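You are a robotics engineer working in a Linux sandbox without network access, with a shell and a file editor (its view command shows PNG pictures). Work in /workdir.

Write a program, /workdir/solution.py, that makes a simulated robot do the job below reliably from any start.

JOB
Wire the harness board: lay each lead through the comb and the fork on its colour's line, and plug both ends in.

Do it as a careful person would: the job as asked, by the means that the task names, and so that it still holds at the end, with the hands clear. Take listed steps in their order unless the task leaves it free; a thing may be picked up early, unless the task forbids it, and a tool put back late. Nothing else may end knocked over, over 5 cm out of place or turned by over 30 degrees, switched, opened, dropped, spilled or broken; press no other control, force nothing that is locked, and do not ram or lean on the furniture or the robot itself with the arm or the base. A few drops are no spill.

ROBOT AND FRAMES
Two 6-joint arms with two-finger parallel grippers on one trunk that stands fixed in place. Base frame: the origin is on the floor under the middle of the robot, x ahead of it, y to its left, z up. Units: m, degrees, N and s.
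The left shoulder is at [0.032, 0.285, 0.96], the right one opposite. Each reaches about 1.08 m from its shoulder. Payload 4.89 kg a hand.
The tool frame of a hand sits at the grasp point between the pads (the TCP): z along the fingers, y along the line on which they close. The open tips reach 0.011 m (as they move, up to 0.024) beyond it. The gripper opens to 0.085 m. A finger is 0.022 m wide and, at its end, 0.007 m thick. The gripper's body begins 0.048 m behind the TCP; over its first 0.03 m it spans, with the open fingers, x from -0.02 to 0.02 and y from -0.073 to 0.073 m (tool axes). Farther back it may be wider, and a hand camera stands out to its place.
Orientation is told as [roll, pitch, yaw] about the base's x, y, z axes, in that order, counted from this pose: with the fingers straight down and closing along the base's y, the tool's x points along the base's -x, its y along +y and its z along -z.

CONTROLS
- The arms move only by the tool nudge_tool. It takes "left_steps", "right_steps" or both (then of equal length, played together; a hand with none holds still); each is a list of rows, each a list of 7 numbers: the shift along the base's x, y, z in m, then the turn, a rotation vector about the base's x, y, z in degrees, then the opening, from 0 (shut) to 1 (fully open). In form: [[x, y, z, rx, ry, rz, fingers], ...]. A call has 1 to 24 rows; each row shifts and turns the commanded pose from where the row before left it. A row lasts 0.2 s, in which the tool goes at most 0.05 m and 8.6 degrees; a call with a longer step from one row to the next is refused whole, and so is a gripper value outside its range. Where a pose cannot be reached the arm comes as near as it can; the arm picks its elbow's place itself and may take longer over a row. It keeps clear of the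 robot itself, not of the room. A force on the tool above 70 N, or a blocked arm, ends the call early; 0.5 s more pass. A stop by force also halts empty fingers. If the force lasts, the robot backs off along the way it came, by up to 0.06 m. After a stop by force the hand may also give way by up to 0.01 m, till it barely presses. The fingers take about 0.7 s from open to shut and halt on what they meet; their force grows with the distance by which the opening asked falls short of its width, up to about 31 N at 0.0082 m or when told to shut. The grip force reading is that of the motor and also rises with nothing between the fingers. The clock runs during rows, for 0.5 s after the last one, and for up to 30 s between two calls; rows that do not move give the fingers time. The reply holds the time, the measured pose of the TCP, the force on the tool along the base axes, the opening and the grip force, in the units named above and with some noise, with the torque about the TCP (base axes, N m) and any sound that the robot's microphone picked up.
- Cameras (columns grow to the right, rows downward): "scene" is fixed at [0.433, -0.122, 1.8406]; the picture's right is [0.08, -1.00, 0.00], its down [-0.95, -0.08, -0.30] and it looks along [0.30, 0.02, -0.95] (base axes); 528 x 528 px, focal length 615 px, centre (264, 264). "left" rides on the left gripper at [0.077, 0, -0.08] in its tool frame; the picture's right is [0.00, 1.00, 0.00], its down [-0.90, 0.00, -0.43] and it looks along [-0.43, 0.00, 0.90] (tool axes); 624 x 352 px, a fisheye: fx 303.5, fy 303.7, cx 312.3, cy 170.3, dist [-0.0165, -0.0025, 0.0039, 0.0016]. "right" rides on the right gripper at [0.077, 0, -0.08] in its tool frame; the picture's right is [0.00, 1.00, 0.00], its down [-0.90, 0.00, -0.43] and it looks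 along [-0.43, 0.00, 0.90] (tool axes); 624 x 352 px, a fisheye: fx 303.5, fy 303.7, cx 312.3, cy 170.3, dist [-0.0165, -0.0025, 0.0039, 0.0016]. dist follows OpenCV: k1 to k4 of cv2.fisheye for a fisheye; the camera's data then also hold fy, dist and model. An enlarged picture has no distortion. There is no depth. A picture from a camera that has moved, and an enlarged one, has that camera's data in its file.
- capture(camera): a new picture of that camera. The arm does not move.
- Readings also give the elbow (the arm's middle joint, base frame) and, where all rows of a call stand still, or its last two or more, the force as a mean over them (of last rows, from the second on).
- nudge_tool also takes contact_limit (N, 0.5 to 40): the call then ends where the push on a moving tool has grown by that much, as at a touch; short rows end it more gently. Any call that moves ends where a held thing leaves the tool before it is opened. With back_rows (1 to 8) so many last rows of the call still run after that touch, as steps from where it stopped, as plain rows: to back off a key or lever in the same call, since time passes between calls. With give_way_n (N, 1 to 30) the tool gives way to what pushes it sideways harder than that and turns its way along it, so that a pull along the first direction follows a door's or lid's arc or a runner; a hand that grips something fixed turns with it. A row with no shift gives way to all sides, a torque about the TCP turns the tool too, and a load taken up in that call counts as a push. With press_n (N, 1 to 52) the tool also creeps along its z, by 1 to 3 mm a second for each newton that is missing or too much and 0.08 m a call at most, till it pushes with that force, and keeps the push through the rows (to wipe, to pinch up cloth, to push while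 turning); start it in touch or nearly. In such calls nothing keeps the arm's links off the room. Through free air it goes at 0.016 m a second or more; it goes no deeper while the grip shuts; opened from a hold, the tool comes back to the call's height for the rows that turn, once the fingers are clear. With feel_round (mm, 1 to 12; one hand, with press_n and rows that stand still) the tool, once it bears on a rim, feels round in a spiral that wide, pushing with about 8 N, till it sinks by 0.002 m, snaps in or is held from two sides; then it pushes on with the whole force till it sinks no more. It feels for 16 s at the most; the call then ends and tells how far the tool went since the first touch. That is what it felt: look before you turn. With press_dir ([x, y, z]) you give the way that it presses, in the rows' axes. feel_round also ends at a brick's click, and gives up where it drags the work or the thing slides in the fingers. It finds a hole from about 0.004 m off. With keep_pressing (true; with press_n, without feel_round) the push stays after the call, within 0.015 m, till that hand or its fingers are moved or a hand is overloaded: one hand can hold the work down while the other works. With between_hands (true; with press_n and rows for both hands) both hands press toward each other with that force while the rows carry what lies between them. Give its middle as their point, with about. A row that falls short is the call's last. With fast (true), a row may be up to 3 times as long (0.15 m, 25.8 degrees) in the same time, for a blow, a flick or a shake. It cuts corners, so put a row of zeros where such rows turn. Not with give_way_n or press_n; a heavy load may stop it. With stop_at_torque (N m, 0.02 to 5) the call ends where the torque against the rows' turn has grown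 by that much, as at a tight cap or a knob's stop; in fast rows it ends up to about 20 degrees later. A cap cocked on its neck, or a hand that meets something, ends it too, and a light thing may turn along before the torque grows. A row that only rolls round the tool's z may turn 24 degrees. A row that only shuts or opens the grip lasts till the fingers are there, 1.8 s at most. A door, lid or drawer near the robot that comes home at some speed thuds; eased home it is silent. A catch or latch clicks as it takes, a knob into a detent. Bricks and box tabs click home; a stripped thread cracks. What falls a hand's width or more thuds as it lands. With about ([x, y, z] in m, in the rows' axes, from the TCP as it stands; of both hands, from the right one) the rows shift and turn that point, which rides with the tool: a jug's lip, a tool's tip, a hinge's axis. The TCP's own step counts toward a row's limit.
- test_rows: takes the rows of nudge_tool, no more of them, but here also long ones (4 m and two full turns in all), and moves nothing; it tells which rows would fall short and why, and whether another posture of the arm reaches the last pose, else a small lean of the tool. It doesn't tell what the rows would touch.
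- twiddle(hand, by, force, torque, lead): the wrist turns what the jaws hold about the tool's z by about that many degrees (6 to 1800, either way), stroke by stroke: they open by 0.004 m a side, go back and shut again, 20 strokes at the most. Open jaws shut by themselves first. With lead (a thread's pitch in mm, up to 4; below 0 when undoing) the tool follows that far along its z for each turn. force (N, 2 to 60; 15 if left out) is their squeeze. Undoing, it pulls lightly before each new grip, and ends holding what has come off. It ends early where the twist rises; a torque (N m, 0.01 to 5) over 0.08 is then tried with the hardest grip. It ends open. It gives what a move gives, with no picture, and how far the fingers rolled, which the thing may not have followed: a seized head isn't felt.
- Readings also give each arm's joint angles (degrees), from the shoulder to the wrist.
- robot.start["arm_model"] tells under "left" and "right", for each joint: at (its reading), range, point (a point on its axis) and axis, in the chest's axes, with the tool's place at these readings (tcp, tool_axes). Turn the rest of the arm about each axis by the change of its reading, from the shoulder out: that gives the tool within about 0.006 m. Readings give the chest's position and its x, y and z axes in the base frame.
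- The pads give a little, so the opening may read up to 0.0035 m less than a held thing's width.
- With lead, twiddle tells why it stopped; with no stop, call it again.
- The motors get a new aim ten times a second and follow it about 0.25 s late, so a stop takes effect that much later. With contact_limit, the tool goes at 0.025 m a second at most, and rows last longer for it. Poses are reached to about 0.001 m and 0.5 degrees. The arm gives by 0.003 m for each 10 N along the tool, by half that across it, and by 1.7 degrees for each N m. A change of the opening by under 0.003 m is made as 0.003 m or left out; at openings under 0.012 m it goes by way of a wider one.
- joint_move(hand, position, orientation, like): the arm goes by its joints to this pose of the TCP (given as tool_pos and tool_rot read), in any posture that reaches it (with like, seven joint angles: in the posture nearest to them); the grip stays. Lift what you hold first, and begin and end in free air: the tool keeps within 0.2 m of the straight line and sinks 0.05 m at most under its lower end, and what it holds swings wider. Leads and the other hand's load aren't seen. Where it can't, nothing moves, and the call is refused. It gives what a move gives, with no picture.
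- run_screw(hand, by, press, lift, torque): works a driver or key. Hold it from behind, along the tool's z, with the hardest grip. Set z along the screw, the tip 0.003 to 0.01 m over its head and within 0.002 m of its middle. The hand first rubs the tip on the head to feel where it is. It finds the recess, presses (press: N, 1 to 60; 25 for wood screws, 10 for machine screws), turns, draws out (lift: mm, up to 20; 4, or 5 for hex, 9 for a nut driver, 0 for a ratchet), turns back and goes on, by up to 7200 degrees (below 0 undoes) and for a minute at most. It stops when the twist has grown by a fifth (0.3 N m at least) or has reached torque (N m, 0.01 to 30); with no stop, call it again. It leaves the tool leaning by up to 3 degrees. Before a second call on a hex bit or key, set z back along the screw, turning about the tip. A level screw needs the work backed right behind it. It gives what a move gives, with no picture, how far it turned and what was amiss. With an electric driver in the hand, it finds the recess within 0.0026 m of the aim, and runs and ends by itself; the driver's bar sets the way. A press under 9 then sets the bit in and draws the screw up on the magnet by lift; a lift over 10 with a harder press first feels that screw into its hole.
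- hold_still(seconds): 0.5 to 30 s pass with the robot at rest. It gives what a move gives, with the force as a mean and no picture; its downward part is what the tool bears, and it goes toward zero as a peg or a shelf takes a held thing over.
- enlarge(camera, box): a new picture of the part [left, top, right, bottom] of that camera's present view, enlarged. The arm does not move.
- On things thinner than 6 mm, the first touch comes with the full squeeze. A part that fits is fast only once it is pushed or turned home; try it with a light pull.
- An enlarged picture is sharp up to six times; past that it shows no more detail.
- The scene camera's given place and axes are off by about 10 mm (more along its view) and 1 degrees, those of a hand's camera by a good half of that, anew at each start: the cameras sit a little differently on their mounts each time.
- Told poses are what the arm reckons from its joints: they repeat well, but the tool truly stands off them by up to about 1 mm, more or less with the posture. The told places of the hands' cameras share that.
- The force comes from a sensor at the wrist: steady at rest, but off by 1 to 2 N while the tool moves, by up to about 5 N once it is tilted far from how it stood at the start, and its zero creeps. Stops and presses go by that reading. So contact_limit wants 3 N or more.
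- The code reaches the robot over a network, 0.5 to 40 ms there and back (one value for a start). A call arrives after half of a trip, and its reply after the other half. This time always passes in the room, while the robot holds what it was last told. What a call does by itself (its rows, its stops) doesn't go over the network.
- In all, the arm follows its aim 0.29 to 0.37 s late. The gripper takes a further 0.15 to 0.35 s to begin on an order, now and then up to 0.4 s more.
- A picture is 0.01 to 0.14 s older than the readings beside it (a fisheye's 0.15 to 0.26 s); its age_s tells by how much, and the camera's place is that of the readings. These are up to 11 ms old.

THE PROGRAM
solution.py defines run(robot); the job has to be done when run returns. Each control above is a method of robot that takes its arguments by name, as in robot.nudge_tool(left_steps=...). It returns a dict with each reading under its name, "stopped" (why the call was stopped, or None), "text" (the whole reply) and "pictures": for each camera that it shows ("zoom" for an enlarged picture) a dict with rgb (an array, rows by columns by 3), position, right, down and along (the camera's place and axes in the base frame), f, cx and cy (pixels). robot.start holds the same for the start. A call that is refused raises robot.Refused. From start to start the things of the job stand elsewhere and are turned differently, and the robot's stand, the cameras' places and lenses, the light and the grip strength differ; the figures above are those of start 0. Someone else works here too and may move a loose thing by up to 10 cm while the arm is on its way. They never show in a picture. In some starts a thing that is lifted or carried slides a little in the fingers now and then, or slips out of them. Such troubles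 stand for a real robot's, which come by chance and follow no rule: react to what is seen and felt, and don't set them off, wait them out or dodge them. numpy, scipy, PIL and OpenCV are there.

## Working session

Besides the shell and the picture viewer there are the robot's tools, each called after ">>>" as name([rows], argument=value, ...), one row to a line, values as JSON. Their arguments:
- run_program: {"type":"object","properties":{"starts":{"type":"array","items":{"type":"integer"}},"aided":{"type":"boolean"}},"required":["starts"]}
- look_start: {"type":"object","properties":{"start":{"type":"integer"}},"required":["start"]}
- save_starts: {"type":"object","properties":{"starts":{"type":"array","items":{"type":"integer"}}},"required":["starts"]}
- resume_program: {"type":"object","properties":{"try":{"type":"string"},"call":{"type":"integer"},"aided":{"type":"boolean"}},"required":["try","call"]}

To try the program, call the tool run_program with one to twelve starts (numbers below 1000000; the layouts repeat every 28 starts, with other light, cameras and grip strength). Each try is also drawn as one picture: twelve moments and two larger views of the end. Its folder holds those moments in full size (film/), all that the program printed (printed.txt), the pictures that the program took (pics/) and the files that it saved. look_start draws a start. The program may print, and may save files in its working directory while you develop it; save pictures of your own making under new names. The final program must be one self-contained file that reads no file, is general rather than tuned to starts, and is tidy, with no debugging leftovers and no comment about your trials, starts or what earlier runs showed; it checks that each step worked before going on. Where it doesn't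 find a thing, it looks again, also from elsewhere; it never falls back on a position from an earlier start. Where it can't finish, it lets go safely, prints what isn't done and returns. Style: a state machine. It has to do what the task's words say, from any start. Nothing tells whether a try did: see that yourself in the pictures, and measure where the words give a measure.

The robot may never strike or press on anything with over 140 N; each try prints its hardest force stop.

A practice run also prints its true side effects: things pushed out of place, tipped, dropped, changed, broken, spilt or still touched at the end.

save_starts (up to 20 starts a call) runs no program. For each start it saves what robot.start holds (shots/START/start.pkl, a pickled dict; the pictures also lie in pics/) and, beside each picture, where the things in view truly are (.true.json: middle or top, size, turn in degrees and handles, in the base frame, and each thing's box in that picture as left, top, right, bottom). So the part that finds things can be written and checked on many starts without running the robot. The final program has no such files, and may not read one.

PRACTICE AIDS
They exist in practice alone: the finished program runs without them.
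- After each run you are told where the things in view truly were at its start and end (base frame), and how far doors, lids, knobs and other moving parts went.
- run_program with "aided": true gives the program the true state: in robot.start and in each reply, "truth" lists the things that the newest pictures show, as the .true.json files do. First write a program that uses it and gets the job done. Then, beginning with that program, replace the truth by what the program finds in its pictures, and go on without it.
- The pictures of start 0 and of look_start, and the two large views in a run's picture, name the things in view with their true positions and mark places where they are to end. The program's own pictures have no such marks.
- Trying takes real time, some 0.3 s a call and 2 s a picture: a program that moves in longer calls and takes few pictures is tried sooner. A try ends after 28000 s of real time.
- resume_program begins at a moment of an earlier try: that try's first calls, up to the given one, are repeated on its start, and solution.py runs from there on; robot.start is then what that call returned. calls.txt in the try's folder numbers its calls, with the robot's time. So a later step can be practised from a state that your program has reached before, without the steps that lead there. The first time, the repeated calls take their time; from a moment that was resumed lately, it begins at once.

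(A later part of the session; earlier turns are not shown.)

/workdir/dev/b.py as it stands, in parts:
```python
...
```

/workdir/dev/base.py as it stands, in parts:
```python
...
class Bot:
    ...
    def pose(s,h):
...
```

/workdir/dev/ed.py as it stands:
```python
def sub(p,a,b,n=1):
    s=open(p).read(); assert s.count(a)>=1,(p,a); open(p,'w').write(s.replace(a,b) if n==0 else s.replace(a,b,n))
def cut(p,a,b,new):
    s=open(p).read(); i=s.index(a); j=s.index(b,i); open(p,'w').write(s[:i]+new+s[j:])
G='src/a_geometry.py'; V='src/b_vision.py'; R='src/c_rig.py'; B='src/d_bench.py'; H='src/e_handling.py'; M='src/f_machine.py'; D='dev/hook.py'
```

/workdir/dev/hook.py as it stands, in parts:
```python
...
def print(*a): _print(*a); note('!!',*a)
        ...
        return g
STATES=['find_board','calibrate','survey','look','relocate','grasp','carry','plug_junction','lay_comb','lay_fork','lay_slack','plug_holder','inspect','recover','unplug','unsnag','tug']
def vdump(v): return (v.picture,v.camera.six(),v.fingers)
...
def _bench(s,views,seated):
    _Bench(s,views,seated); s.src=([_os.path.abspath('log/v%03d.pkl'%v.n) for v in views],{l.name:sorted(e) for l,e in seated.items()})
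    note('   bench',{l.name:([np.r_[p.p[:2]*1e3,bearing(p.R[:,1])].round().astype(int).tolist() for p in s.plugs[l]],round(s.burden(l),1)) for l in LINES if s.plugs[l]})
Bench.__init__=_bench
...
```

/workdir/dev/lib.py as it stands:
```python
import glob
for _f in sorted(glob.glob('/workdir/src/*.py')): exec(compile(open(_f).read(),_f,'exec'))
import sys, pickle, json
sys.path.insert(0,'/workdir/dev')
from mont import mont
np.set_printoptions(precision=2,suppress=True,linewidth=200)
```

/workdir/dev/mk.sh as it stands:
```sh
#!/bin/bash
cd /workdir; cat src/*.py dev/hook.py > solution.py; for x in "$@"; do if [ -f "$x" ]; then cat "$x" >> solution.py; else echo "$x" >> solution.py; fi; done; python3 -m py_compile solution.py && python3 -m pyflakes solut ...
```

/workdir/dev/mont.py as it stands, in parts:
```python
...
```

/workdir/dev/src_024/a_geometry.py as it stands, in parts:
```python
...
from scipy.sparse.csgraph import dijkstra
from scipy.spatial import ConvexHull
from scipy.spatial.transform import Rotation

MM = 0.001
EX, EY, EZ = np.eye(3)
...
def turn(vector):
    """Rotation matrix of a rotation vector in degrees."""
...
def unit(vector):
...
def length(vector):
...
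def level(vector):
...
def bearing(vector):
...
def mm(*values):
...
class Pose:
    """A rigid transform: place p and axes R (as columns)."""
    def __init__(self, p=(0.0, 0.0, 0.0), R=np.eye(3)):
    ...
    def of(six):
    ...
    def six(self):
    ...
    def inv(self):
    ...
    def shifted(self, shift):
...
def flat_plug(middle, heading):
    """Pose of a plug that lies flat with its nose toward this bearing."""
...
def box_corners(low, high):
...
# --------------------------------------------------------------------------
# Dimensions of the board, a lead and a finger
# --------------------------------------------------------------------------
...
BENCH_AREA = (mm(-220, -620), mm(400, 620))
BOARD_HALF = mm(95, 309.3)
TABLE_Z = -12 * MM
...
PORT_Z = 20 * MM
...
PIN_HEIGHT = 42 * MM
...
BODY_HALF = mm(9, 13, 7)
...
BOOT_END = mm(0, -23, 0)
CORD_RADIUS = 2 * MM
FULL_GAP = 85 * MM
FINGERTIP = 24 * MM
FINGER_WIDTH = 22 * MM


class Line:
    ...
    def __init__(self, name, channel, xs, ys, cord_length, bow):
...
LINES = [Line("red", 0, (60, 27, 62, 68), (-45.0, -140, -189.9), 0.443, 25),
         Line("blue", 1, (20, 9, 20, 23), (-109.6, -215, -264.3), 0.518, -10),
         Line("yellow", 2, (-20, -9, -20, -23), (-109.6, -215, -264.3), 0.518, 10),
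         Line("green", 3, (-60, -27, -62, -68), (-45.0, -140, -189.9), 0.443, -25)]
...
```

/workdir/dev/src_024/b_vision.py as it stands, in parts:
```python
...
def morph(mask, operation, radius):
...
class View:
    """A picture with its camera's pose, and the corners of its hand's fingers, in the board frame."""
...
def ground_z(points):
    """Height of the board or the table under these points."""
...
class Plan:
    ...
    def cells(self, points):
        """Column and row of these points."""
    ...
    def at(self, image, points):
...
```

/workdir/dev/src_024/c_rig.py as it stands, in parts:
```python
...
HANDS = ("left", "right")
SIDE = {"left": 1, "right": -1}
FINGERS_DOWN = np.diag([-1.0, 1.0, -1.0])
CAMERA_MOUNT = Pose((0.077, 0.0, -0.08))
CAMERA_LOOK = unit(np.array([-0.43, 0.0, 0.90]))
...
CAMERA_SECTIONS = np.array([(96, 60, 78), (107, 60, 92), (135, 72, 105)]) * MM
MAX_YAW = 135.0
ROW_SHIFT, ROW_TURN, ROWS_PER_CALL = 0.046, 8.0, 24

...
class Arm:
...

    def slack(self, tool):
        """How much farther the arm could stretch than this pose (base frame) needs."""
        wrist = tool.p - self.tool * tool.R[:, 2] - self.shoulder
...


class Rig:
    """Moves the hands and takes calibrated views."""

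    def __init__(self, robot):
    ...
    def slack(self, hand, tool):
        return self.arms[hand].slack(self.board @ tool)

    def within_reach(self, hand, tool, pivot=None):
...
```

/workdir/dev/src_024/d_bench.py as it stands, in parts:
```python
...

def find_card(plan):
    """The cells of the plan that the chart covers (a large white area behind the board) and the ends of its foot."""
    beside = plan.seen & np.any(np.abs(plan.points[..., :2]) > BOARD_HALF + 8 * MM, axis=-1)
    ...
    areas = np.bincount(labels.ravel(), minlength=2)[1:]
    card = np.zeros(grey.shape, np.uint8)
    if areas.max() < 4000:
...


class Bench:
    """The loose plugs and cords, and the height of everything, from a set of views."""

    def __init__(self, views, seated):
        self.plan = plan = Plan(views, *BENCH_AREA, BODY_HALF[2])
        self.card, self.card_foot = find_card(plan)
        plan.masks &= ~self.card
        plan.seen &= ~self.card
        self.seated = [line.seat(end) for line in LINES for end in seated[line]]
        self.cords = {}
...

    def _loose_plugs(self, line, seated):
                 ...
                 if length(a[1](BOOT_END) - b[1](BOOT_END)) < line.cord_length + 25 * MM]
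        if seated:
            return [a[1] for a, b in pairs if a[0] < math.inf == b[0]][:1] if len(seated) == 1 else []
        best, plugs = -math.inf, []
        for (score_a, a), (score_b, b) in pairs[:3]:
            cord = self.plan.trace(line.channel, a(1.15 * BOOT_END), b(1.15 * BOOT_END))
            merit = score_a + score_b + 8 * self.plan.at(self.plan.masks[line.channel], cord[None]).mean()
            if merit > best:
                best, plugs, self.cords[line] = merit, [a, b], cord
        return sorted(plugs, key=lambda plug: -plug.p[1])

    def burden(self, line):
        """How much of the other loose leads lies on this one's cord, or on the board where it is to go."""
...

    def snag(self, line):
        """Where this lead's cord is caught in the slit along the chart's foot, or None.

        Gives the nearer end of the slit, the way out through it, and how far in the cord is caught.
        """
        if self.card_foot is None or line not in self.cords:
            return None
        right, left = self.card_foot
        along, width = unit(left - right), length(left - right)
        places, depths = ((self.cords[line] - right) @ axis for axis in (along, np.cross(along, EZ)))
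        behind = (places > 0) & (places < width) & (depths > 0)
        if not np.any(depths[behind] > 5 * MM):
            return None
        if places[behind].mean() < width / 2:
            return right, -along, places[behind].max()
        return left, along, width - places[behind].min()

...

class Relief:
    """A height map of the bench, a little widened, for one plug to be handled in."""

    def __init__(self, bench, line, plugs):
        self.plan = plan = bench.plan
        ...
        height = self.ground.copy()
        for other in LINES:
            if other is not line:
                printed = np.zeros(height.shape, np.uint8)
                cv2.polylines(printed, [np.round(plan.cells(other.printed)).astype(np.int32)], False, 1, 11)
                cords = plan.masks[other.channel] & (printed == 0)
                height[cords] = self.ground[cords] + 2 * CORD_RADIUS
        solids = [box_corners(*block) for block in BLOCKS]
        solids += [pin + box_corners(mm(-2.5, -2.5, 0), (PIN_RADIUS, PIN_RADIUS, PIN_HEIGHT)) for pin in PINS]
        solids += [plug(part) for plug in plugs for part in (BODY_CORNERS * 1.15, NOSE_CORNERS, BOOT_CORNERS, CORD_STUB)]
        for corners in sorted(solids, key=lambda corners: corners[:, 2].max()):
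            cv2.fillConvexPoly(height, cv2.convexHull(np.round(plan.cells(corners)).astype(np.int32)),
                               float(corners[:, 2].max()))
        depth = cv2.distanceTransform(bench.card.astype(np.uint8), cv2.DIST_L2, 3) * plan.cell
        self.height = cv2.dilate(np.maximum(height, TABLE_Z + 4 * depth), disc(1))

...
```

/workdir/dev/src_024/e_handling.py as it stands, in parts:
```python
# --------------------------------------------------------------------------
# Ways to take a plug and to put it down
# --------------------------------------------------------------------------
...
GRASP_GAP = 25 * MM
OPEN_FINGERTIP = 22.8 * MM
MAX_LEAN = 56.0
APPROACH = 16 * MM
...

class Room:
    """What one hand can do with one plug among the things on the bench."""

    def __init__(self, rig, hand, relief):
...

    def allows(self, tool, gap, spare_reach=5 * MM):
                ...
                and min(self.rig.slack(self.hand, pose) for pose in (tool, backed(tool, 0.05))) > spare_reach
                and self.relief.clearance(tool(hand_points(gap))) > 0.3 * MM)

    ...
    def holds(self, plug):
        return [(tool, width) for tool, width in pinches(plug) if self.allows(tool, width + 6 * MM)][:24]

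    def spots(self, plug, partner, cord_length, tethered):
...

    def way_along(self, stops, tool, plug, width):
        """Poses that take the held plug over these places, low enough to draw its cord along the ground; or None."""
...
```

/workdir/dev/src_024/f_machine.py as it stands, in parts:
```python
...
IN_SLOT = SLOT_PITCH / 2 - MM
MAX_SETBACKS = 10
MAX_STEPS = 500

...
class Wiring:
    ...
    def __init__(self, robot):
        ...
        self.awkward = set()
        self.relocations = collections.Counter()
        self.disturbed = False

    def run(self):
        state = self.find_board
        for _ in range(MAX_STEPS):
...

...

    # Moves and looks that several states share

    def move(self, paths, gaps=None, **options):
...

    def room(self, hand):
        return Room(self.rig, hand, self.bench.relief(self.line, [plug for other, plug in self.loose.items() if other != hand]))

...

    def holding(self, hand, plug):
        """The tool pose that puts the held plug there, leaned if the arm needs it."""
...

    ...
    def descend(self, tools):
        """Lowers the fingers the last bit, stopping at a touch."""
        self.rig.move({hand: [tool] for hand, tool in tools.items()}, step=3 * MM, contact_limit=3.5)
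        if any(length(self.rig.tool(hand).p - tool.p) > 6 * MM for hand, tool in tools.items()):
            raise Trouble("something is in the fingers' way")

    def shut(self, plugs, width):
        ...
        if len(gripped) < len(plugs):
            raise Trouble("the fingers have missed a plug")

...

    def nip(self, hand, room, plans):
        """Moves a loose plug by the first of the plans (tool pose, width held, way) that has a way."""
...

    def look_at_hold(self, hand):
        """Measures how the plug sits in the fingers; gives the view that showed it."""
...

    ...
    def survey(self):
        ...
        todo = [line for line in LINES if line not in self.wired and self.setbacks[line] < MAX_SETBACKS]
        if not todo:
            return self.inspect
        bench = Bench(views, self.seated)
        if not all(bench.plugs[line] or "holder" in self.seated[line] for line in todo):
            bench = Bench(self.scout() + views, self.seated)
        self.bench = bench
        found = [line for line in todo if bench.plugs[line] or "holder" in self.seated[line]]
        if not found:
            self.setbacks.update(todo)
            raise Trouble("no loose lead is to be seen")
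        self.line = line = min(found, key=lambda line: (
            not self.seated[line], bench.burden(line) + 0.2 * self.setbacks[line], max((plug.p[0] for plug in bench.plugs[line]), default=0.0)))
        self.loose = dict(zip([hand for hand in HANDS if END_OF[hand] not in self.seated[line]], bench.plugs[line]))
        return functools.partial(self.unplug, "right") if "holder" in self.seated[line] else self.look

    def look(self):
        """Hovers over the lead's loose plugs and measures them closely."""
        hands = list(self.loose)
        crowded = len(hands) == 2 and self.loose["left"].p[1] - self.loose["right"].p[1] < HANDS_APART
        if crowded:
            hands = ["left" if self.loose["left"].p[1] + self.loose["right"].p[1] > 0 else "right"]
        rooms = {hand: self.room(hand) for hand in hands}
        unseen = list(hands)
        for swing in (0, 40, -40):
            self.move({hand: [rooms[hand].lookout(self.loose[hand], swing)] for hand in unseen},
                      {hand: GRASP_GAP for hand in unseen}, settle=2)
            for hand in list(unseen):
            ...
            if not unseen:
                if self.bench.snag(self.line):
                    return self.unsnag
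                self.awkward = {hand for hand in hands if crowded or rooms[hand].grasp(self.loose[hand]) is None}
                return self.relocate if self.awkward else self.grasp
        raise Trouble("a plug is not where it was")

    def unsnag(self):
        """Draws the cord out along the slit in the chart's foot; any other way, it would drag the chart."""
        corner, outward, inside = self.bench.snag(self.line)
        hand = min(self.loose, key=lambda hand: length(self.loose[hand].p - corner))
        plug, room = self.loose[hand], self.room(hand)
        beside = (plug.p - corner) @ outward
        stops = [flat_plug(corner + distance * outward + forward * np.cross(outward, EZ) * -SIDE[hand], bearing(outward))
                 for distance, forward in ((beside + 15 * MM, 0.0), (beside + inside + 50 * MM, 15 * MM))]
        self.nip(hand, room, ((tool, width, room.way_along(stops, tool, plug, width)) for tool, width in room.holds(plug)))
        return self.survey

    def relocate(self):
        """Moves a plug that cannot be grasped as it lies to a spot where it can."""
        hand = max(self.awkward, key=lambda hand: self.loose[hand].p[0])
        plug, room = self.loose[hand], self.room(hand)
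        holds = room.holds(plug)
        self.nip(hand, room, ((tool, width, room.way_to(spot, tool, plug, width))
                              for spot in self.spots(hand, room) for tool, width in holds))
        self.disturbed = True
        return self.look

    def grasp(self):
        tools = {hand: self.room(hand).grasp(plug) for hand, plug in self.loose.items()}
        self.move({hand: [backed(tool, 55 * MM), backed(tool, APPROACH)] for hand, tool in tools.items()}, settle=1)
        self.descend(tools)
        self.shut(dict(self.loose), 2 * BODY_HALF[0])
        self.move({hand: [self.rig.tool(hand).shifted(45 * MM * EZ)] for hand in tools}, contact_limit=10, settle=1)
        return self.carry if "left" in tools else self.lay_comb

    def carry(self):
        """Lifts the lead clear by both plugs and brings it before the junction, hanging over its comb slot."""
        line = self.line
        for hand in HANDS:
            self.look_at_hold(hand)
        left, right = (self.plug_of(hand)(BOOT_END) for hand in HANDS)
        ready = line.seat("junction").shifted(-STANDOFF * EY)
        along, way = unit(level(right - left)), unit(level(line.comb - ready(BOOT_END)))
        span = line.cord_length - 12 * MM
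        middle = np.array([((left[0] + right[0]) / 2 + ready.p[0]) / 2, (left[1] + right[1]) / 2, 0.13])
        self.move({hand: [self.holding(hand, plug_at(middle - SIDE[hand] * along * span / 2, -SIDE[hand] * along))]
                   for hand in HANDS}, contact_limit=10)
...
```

```bash
cd /workdir; cat > dev/t11.py <<'E'
import sys,re; sys.path.insert(0,'/workdir/dev')
from lib import *
from multiprocessing import Pool
def surveys(run):
    t=open(f'/workdir/runs/{run}/out.txt').read()
    return [int(n) for n in re.findall(r'== n(\d+) t\d+ survey',t)]
def bench_at(run,n):
    d='/workdir/runs/'+run+'/log/'; vs=[]
    for k in range(n+2,n+11):
        try: name,(pic,cam,f),tools=pickle.load(open(f'{d}v{k:03d}.pkl','rb'))
        except Exception: break
        if name=='scene': vs.append(View(pic,Pose.of(cam),f))
    return Bench(vs,{l:set() for l in LINES})
def job(a):
    run,n=a
    try: b=bench_at(run,n)
    except Exception as e: return f'{run} {n} {e}'
    if b.card_foot is None: return f'{run} {n} no card'
    right,left=b.card_foot; along=unit(left-right); width=length(left-right); s=''
    for line,c in b.cords.items():
        places,depths=((c-right)@ax for ax in (along,np.cross(along,EZ)))
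        near=(places>-3*MM)&(places<width+3*MM)&(depths>-6*MM)
        bare=b.plan.at(b.plan.masks[line.channel],c[None])[0]<0.5
        inside=(places>0)&(places<width)
        if inside.any() and depths[inside].max()>-25*MM: s+=f' {line.name} maxdepth {depths[inside].max()*1e3:.0f} near {near.sum()} gap {(near&bare).sum()}'
    return f'{run} {n} foot {np.round(right[:2]*1e3)} {np.round(left[:2]*1e3)} w {width*1e3:.0f}'+s
if __name__=='__main__':
    runs=sorted(r.split('/')[-1] for r in glob.glob('/workdir/runs/0*') if r.split('/')[-1][:3] in ('018','021','024','025') or r.endswith(('017_start0','017_start22')))
    jobs=[(r,n) for r in runs for n in (surveys(r) if r[:3]=='025' else surveys(r)[:1])]
    print('\n'.join(Pool(8).map(job,jobs)))
E
python3 dev/t11.py; python3 dev/b.py 025_start3 1 800 63; cp view/a.png view/b.png;  python3 dev/b.py 025_start5 1 800 55; python3 -c "
import cv2,numpy as np
cv2.imwrite('view/a.png',np.hstack([cv2.imread('view/b.png'),cv2.imread('view/a.png')]))"
```

```text
017_start0 14 foot [ 247. -235.] [281. 173.] w 409
017_start22 14 foot [ 270. -153.] [282. 260.] w 413 blue maxdepth -10 near 0 gap 0
018_start1 14 foot [ 234. -130.] [309. 280.] w 417
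018_start10 14 foot [ 250. -155.] [291. 260.] w 417 red maxdepth -12 near 0 gap 0
018_start13 14 foot [ 246. -158.] [273. 258.] w 417
018_start2 14 foot [ 236. -259.] [314. 150.] w 416
018_start3 14 foot [ 232. -197.] [223. 217.] w 414 red maxdepth 13 near 64 gap 61 blue maxdepth -24 near 0 gap 0
018_start4 14 foot [ 237. -301.] [230. 118.] w 419 red maxdepth -8 near 0 gap 0
018_start5 14 foot [ 217. -186.] [312. 218.] w 415 blue maxdepth 32 near 38 gap 32
018_start6 14 foot [ 278. -319.] [237.  95.] w 416
018_start7 14 foot [ 261. -311.] [233. 106.] w 418
018_start8 14 foot [ 283. -166.] [248. 247.] w 414 blue maxdepth -25 near 0 gap 0
021_start1 14 foot [ 234. -129.] [309. 279.] w 415
021_start11 14 foot [ 286. -154.] [248. 259.] w 415
021_start12 14 foot [226. -89.] [312. 318.] w 416
021_start14 14 foot [ 267. -243.] [238. 175.] w 419
021_start15 14 foot [ 314. -185.] [255. 226.] w 415
021_start16 14 foot [ 253. -117.] [273. 298.] w 415
021_start17 14 foot [ 266. -298.] [271. 116.] w 414
021_start18 14 foot [ 309. -219.] [269. 195.] w 416
021_start19 14 foot [ 307. -223.] [266. 189.] w 414
021_start9 14 foot [ 274. -261.] [298. 149.] w 411
024_start12 14 foot [226. -89.] [312. 318.] w 416
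024_start20 14 foot [ 234. -127.] [232. 290.] w 417 blue maxdepth -21 near 0 gap 0
024_start21 14 foot [ 280. -318.] [275.  84.] w 402
024_start23 14 foot [ 307. -297.] [226. 111.] w 416
024_start24 14 foot [ 294. -227.] [267. 181.] w 409
024_start25 14 foot [ 310. -347.] [246.  67.] w 419
024_start26 14 foot [ 295. -166.] [295. 250.] w 416 blue maxdepth -5 near 5 gap 0
024_start27 14 foot [ 227. -157.] [260. 258.] w 416 blue maxdepth -5 near 7 gap 0
024_start9 14 foot [ 274. -261.] [298. 149.] w 411
025_start3 14 foot [ 232. -197.] [223. 216.] w 413 red maxdepth 13 near 63 gap 60 blue maxdepth -24 near 0 gap 0
025_start3 63 foot [221. -31.] [236. 381.] w 412 red maxdepth 4 near 53 gap 52
025_start5 14 foot [ 217. -186.] [312. 218.] w 415 blue maxdepth 36 near 42 gap 32
025_start5 55 foot [ 245. -253.] [311. 157.] w 415 blue maxdepth 5 near 14 gap 10
```

View /workdir/view/a.png

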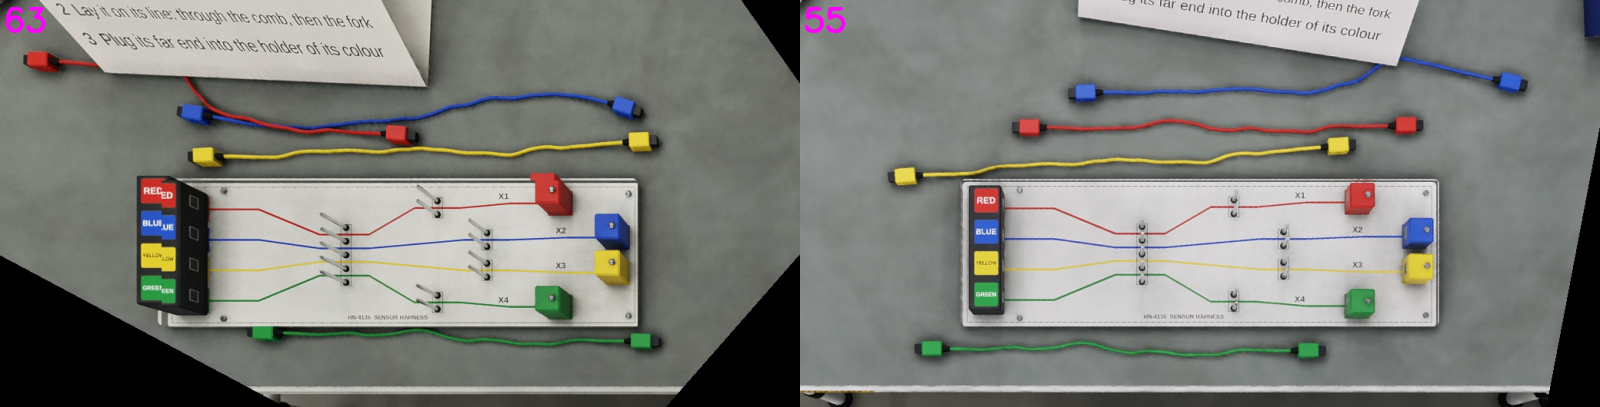

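```bash
cd /workdir; cat > /tmp/e1.py <<'E'
exec(open('dev/ed.py').read())
# geometry
sub(G,"""FINGER_WIDTH = 22 * MM
""","""FINGER_WIDTH = 22 * MM
CHART_HALF, CHART_LEAN = 210 * MM, 26.0
""")
sub(G,"# Dimensions of the board, a lead and a finger","# Dimensions of the board, a lead, a finger and the wiring chart")
# rig
cut(R,"    def slack(self, tool):\n        \"\"\"How much","\n\nclass Rig",'''    def forearm_end(self, tool):
        """Where the forearm ends when the tool has this pose (base frame)."""
        wrist = tool.p - self.tool * tool.R[:, 2] - self.shoulder
        heading = math.radians(bearing(wrist)) - math.asin(np.clip(self.offset / length(wrist[:2]), -1, 1))
        across = np.array([-math.sin(heading), math.cos(heading), 0.0])
        return self.shoulder + wrist - self.offset * across - self.wrist_link * unit(np.cross(tool.R[:, 2], across))
''')
sub(R,'''        return self.arms[hand].slack(self.board @ tool)
''','''        """How much farther the arm could stretch than this pose needs."""
        arm = self.arms[hand]
        return arm.span - length(arm.forearm_end(self.board @ tool) - arm.shoulder)

    def forearm_height(self, hand, tool):
        return self.arms[hand].forearm_end(self.board @ tool)[2] - FOREARM_RADIUS - self.board.p[2]
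''')
sub(R,"MAX_YAW = 135.0\n","FOREARM_RADIUS = 66 * MM\nMAX_YAW = 135.0\n")
sub(R,'SIDE = {"left": 1, "right": -1}\n','SIDE = {"left": 1, "right": -1}\nOTHER = {"left": "right", "right": "left"}\n')
# bench
sub(B,'''def find_card(plan):
    """The cells of the plan that the chart covers (a large white area behind the board) and the ends of its foot."""''','''def find_chart(plan):
    """The cells of the plan that the chart covers (a large white area behind the board), and the chart's pose.

    Chart frame: origin in the middle of its foot, x toward its back, z up.
    """''')
cut(B,"    card = np.zeros(grey.shape, np.uint8)","\n\nclass Bench",'''    covered = np.zeros(grey.shape, np.uint8)
    if areas.max() < 4000:
        return covered > 0, None
    hull = cv2.convexHull(np.argwhere(labels == areas.argmax() + 1)[:, ::-1].astype(np.int32))
    cv2.fillConvexPoly(covered, hull, 1)
    corners = [plan.points[row, column] for column, row in cv2.approxPolyDP(hull, 6, True)[:, 0]]
    middle = np.mean(corners, axis=0)
    sides = [sorted(side, key=lambda end: end[1]) for side in zip(corners, corners[1:] + corners[:1])]
    right, left = max((side for side in sides if np.cross(side[1] - side[0], middle - side[0])[2] < 0),
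                      key=lambda side: side[1][1] - side[0][1] - abs(side[1][0] - side[0][0]))
    return covered > 0, Pose(level(right + left) / 2 + TABLE_Z * EZ, turn((bearing(left - right) - 90) * EZ))
''')
sub(B,'''        self.card, self.card_foot = find_card(plan)
        plan.masks &= ~self.card
        plan.seen &= ~self.card
''','''        self.covered, self.chart = find_chart(plan)
        plan.masks &= ~self.covered
        plan.seen &= ~self.covered
        self.begun = [line for line in LINES if seated[line]]
''')
cut(B,"        if seated:\n            return [a[1]","    def burden",'''        if seated:
            pairs = [(a, b) for a, b in pairs if a[0] < math.inf == b[0]][:1] if len(seated) == 1 else []
        best, plugs = -math.inf, []
        for (score_a, a), (score_b, b) in pairs[:3]:
            cord = self.plan.trace(line.channel, a(1.15 * BOOT_END), b(1.15 * BOOT_END))
            merit = score_a + score_b + 8 * self.plan.at(self.plan.masks[line.channel], cord[None]).mean()
            if merit > best:
                best, plugs, self.cords[line] = merit, [a] if seated else [a, b], cord
        return sorted(plugs, key=lambda plug: -plug.p[1])

''')
cut(B,"    def snag(self, line):","\n\nclass Relief",'''    def snag(self, line):
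        """The side on which this lead comes out from behind the chart, if its cord is caught in the chart's foot."""
        if self.chart is None or line not in self.cords:
            return None
        cord = self.cords[line]
        depth, place, _ = self.chart.inv()(cord).T
        unseen = self.plan.at(self.plan.masks[line.channel], cord[None])[0] < 0.5
        caught = place[unseen & (depth > -6 * MM) & (np.abs(place) < CHART_HALF)]
        return None if len(caught) < 5 else "left" if caught.mean() > 0 else "right"

    def relief(self, line, others, with_chart=True):
        """The heights round a plug of this lead; others are that lead's further plugs."""
        plugs = [plug for other in LINES if other is not line for plug in self.plugs[other]]
        return Relief(self, line, others + self.seated + plugs, self.covered & with_chart)
''')
sub(B,"    def __init__(self, bench, line, plugs):","    def __init__(self, bench, line, plugs, chart_cells):")
cut(B,"        for other in LINES:\n            if other is not line:\n                printed","        solids = [box_corners(*block)",'''        for other in LINES:
            if other is line:
                continue
            if other in bench.begun:
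                cord, top = morph(plan.masks[other.channel], cv2.MORPH_DILATE, 3), PORT_Z + CORD_RADIUS
            else:
                printed = np.zeros(height.shape, np.uint8)
                cv2.polylines(printed, [np.round(plan.cells(other.printed)).astype(np.int32)], False, 1, 11)
                cord, top = plan.masks[other.channel] & (printed == 0), self.ground + 2 * CORD_RADIUS
            height = np.where(cord, np.maximum(height, top), height).astype(np.float32)
''')
sub(B,"bench.card.astype(np.uint8)","chart_cells.astype(np.uint8)")
# handling
sub(H,"# Ways to take a plug and to put it down","# Ways to take a plug, a cord or the chart, and to put them down")
sub(H,"OPEN_FINGERTIP = 22.8 * MM\n","CORD_GAP = 18 * MM\nOPEN_FINGERTIP, WIDE_FINGERTIP = 22.8 * MM, 11 * MM\n")
sub(H,'''

class Room:''','''

def astride(side, hook, height, lean):
    """A tool pose (chart frame) with the open fingers astride one edge of the panel and the outer pad on it.

    The hand is turned inward by the hook angle, which brings that pad behind the panel.
    """
    edge = np.array([height * math.tan(math.radians(CHART_LEAN)), SIDE[side] * CHART_HALF, height])
    R = turn(-SIDE[side] * hook * EZ) @ attitude(0, -lean * EY)
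    return Pose(edge - R @ (0.0, SIDE[side] * FULL_GAP / 2, WIDE_FINGERTIP - (12 + hook / 3) * MM), R)


def ajar(tool, side):
    """A pose astride the chart's edge, with the pad a little off it."""
    return tool @ Pose(SIDE[side] * 8 * MM * EY)


def swung(chart, side):
    """Where the chart comes to stand when its corner on this side is drawn up to the board and a little inward."""
    pivot = chart(-0.41 * SIDE[side] * CHART_HALF * EY)
    for angle in range(30):
        turned = Pose(pivot, turn(SIDE[side] * angle * EZ)) @ chart.shifted(-pivot)
        if turned(SIDE[side] * CHART_HALF * EY)[0] < BOARD_HALF[0] + 19 * MM:
            break
    return turned.shifted(-SIDE[side] * 25 * MM * EY)


class Room:''')
sub(H,'''                and self.relief.clearance(tool(hand_points(gap))) > 0.3 * MM)''','''                and self.rig.forearm_height(self.hand, tool) > PIN_HEIGHT
                and self.relief.clearance(tool(hand_points(gap))) > 0.3 * MM)''')
sub(H,'''        return [(tool, width) for tool, width in pinches(plug) if self.allows(tool, width + 6 * MM)][:24]
''','''        return ((tool, width) for tool, width in pinches(plug) if self.allows(tool, width + 6 * MM))

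    def cord_holds(self, cord):
        """Tool poses that take a cord where it lies, from near its first point on."""
        for index in range(16, len(cord) - 16, 4):
            heading = bearing(cord[index + 6] - cord[index - 6])
            for yaw in sorted((heading, heading - math.copysign(180, heading)), key=abs):
                tool = Pose(level(cord[index]) + (ground_z(cord[index]) + FINGERTIP) * EZ, attitude(yaw))
                if self.allows(tool, CORD_GAP):
                    yield tool

    def chart_holds(self, charts, side, hook):
        """The tool poses astride the chart's edge at each of its places, or None."""
        for lean, height in itertools.product((35, 45, 50), mm(50, 65)):
            tools = [chart @ astride(side, hook, height, lean) for chart in charts]
            if all(self.allows(ajar(tool, side), FULL_GAP, 2 * MM) for tool in tools):
                return tools
        return None
''')
s=open(H).read(); i=s.index("    def way_along(")
open(H,'w').write(s[:i]+'''    def way_along(self, spot, tool, plug, width):
        """Poses that take the held plug to the spot, low enough to draw its cord along the ground; or None."""
        down = spot @ plug.inv() @ tool
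        if not self.allows(down.shifted(3 * MM * EZ), width + 8 * MM):
            return None
        return [tool.shifted(8 * MM * EZ), down.shifted(8 * MM * EZ), down]

    def way_by_cord(self, spot, tool, plug):
        """Poses that draw the plug back by its cord, dangle it over to the spot and lower it; or None."""
        down = tool.shifted(spot.p - plug.p)
        down.p[2] = ground_z(down.p) + FINGERTIP + 8 * MM
        if length(spot.p - plug.p) < 40 * MM or not self.allows(down, CORD_GAP):
            return None
        back = tool.shifted(25 * MM * (unit(level(tool.p - plug.p)) + EZ))
        return [back] + [self.rig.within_reach(self.hand, pose.shifted(0.1 * EZ)) for pose in (back, down)] + [down]
''')
# machine
sub(M,"MAX_SETBACKS = 10\n","HOOK, STOP = 40.0, 12.0\nDRAW_FORCE, DRAW_STROKE = 32.0, 20 * MM\nMAX_SETBACKS = 12\n".replace("HOOK, STOP","PULLING_HOOK, PUSHING_HOOK"))
sub(M,'''        self.relocations = collections.Counter()
''','''        self.relocations = collections.Counter()
        self.balks = collections.Counter()
        self.chart_home = None
        self.chart_moves = 0
''')
sub(M,'''    # Moves and looks that several states share
''','''    def balk(self, hands, why):
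        """Counts a vain attempt at these hands' plugs, and gives the Trouble to raise."""
        self.balks.update((self.line, hand) for hand in hands)
        return Trouble(why)

    # Moves and looks that several states share
''')
cut(M,"    def room(self, hand):","    def holding(",'''    def room(self, hand, with_chart=True):
        others = [plug for other, plug in self.loose.items() if other != hand]
        return Room(self.rig, hand, self.bench.relief(self.line, others, with_chart))

    def spots(self, hand, room):
        other = OTHER[hand]
        spots = room.spots(self.plug_of(hand), self.plug_of(other), self.line.cord_length, other not in self.loose)
        return itertools.islice(spots, 60)

''')
sub(M,'''        self.rig.move({hand: [tool] for hand, tool in tools.items()}, step=3 * MM, contact_limit=3.5)
''','''        stopped = self.rig.move({hand: [tool] for hand, tool in tools.items()}, step=3 * MM, contact_limit=3.5)
''')
sub(M,'''raise Trouble("something is in the fingers' way")''','''raise self.balk([hand for hand in tools if hand in (stopped or "")], "something is in the fingers' way")''')
sub(M,'''raise Trouble("the fingers have missed a plug")''','''raise self.balk(set(plugs) - set(gripped), "the fingers have missed a plug")''')
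cut(M,"    def nip(self, hand, room, plans):","    def look_at_hold",'''    def reach_down(self, hand, tool, gap):
        self.move({hand: [backed(tool, APPROACH).shifted(40 * MM * EZ), backed(tool, APPROACH)]}, {hand: gap})
        self.descend({hand: backed(tool, -2 * MM)})

    def nip(self, hand, room, plans):
        """Moves a loose plug by the first of the plans (tool pose, width held, way) that has a way."""
        self.relocations[self.line] += 1
        if self.relocations[self.line] % 7 == 0:
            raise self.balk([hand], "a plug does not stay where it is put")
        tool, width, way = next((plan for plan in plans if plan[2]), (None, None, None))
        if way is None:
            raise self.balk([hand] * BALKS_BEFORE_TUG, "a plug lies where it cannot be taken")
        self.reach_down(hand, tool, width + 6 * MM)
        self.shut({hand: self.loose[hand]}, width)
        self.put_down(hand, room, way)

    def straddle(self, hand, tool, side):
        """Brings the open fingers astride the chart's edge."""
        ready = backed(ajar(tool, side), 70 * MM)
        self.move({hand: [ready.shifted(40 * MM * EZ), ready]}, {hand: FULL_GAP})
        self.move({hand: [ajar(tool, side)]}, step=5 * MM, contact_limit=8)

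    def withdraw(self, hand):
        clear = backed(self.rig.tool(hand), 70 * MM)
        self.rig.go(hand, clear, clear.shifted(40 * MM * EZ), step=20 * MM)

    def slide_chart(self, hand, goal, hook):
        """Slides the chart's edge on this hand's side to where it is when the chart stands at the goal."""
        self.chart_moves += 1
        step = (self.bench.chart.inv() @ goal).six()
        charts = [self.bench.chart @ Pose.of(share * step) for share in np.linspace(0, 1, 5)]
        tools = self.room(hand, with_chart=False).chart_holds(charts, hand, hook)
        if tools is None:
            raise Trouble("the chart is out of reach")
        self.straddle(hand, tools[0], hand)
        self.rig.go(hand, *tools, step=5 * MM, contact_limit=10)
        self.rig.go(hand, ajar(self.rig.tool(hand), hand))
        self.withdraw(hand)

    def chart_pusher(self):
        """The hand that can push the chart back toward its place, if it stands off it."""
        if self.bench.chart is None or self.chart_moves >= MAX_CHART_MOVES:
            return None
        offsets = {}
        for hand in HANDS:
            back, left, _ = (self.chart_home.inv() @ self.bench.chart)(SIDE[hand] * CHART_HALF * EY)
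            offsets[hand] = max(-back, SIDE[hand] * left - CHART_HALF)
        hand = max(offsets, key=offsets.get)
        return hand if offsets[hand] > 25 * MM else None

''')
sub(M,"MAX_STEPS = 500","MAX_CHART_MOVES = 8\nBALKS_BEFORE_TUG = 2\nMAX_STEPS = 500")
cut(M,"        if not todo:\n            return self.inspect","    def look(self):",'''        bench = Bench(views, self.seated)
        if not all(bench.plugs[line] or "holder" in self.seated[line] for line in todo):
            bench = Bench(self.scout() + views, self.seated)
        self.bench, self.chart_home = bench, self.chart_home or bench.chart
        if self.chart_moves and self.chart_pusher() and not any(map(bench.snag, todo)):
            return self.restore_chart
        if not todo:
            return self.inspect
        found = [line for line in todo if bench.plugs[line] or "holder" in self.seated[line]]
        if not found:
            self.setbacks.update(todo)
            raise Trouble("no loose lead is to be seen")
        self.line = line = min(found, key=lambda line: (
            not self.seated[line], bench.snag(line) is not None, bench.burden(line) + 0.2 * self.setbacks[line],
            max((plug.p[0] for plug in bench.plugs[line]), default=0.0)))
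        self.loose = dict(zip([hand for hand in HANDS if END_OF[hand] not in self.seated[line]], bench.plugs[line]))
        if "holder" in self.seated[line]:
            return functools.partial(self.unplug, "right")
        for hand in self.loose:
            if self.balks[line, hand] >= BALKS_BEFORE_TUG:
                return functools.partial(self.tug, hand)
        return self.look

''')
sub(M,'''        hands = list(self.loose)
        crowded = len(hands) == 2''','''        snag = self.bench.snag(self.line)
        hands = [snag] if snag in self.loose else list(self.loose)
        crowded = len(hands) == 2''')
sub(M,'''                if self.bench.snag(self.line):
                    return self.unsnag
''','''                if snag in self.loose:
                    return self.unsnag
''')
sub(M,'''raise Trouble("a plug is not where it was")''','''raise self.balk(unseen, "a plug is not where it was")''')
cut(M,"    def unsnag(self):","    def grasp(self):",'''    def unsnag(self):
        """Takes the next step toward freeing a cord that is caught in the slit along the chart's foot.

        It is drawn out at the slit's nearer end while the other hand holds the chart there.  Where that
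        hand cannot reach, the plug is first brought forward and the chart's corner swung after it.
        """
        hand, chart = self.bench.snag(self.line), self.bench.chart
        plug, room = self.loose[hand], self.room(hand)
        stops = self.room(OTHER[hand], with_chart=False).chart_holds([chart], hand, PUSHING_HOOK)
        if stops:
            return functools.partial(self.draw_out, hand, stops[0])
        if plug.p[0] > BOARD_HALF[0] + 60 * MM:
            spot = flat_plug((BOARD_HALF[0] + 35 * MM, plug.p[1], TABLE_Z + BODY_HALF[2]), 90 * SIDE[hand])
            self.nip(hand, room, ((tool, width, room.way_along(spot, tool, plug, width)) for tool, width in room.holds(plug)))
        elif self.chart_moves < MAX_CHART_MOVES / 2:
            self.slide_chart(hand, swung(chart, hand), PULLING_HOOK)
        else:
            raise Trouble("the chart does not come within reach")
        return self.survey

    def draw_out(self, hand, stop):
        """Pulls the plug away along the chart's foot until its cord has come easily for a good stretch."""
        plug, outward, fence = self.loose[hand], SIDE[hand] * EY, KDTree(stop(hand_points(FULL_GAP)))
        holds = [(min(fence.query(tool(hand_points(width)))[0].min(), 25 * MM), tool, width)
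                 for tool, width in self.room(hand).holds(plug)]
        if not holds:
            raise self.balk([hand] * BALKS_BEFORE_TUG, "a plug lies where it cannot be taken")
        _, tool, width = max(holds, key=lambda hold: hold[0])
        self.reach_down(hand, tool, width + 6 * MM)
        self.shut({hand: plug}, width)
        self.chart_moves += 1
        self.straddle(OTHER[hand], stop, hand)
        tool = self.rig.tool(hand).shifted(5 * MM * EZ)
        self.move({hand: [tool]}, settle=2)
        idle, easy = self.rig.force(hand), 0
        while easy < 4 and abs(tool.p[1]) < BENCH_AREA[1][1] - 80 * MM:
            tool = tool.shifted(DRAW_STROKE * outward)
            self.move({hand: [tool]}, step=4 * MM, settle=2, loaded=True)
            pull = length(self.rig.force(hand) - idle)
            easy = easy + 1 if pull < 3.5 else 0
            if pull > DRAW_FORCE:
                break
        self.descend({hand: self.rig.tool(hand).shifted(-4 * MM * EZ)})
        self.let_go(hand, width + 8 * MM)
        self.withdraw(OTHER[hand])
        if easy < 4:
            raise Trouble("the cord does not come out of the chart's foot")
        return self.survey

    def restore_chart(self):
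        self.slide_chart(self.chart_pusher(), self.chart_home, PUSHING_HOOK)
        return self.survey

    def relocate(self):
        """Moves a plug that cannot be grasped as it lies to a spot where it can."""
        hand = max(self.awkward, key=lambda hand: self.loose[hand].p[0])
        plug, room = self.loose[hand], self.room(hand)
        holds = list(itertools.islice(room.holds(plug), 24))
        self.nip(hand, room, ((tool, width, room.way_to(spot, tool, plug, width))
                              for spot in self.spots(hand, room) for tool, width in holds))
        self.disturbed = True
        return self.look

    def tug(self, hand):
        """Brings a plug that the fingers cannot get at out into the open by its cord."""
        del self.balks[self.line, hand]
        plug, cord = self.loose[hand], self.bench.cords[self.line]
        if length(cord[0] - plug.p) > length(cord[-1] - plug.p):
            cord = cord[::-1]
        room = Room(self.rig, hand, self.bench.relief(self.line, list(self.loose.values())))
        spots = list(self.spots(hand, room))
        plans = ((tool, room.way_by_cord(spot, tool, plug)) for tool in room.cord_holds(cord) for spot in spots)
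        tool, way = next((plan for plan in plans if plan[1]), (None, None))
        if way is None:
            raise Trouble("a cord lies where it cannot be taken")
        self.reach_down(hand, backed(tool, 2 * MM), CORD_GAP)
        self.rig.grip([hand], 0.0)
        self.rig.go(hand, *way, step=5 * MM, contact_limit=8)
        self.let_go(hand, CORD_GAP)
        return self.survey

''')
sub(G,"from scipy.spatial import ConvexHull\n","from scipy.spatial import ConvexHull, KDTree\n")
sub(D,"'unsnag','tug']","'unsnag','tug','draw_out','restore_chart']")
sub(D,"for l in LINES if s.plugs[l]})","for l in LINES if s.plugs[l]},'chart',s.chart and six(s.chart)[[0,1,5]],[l.name for l in LINES if s.snag(l)])")
E
python3 /tmp/e1.py; cat > dev/x9.py <<'E'
_sv=Wiring.survey
def _survey(s):
    if not hasattr(s,'only'):
        s.park(); b=Bench(s.overlook(),s.seated); s.only=[l for l in LINES if b.snag(l)]
        for l in LINES:
            if l not in s.only: s.setbacks[l]=MAX_SETBACKS
        global ABORT; ABORT=3*MAX_SETBACKS+3
    return _sv(s)
Wiring.survey=_survey
STOP=lambda name,w: name in ('grasp','relocate')
ABORT=100
E
bash dev/mk.sh dev/x9.py; grep -n 'card' src/*.py
```

```text
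src/f_machine.py:595:        self.seated[self.line].discard(END_OF[hand])
```

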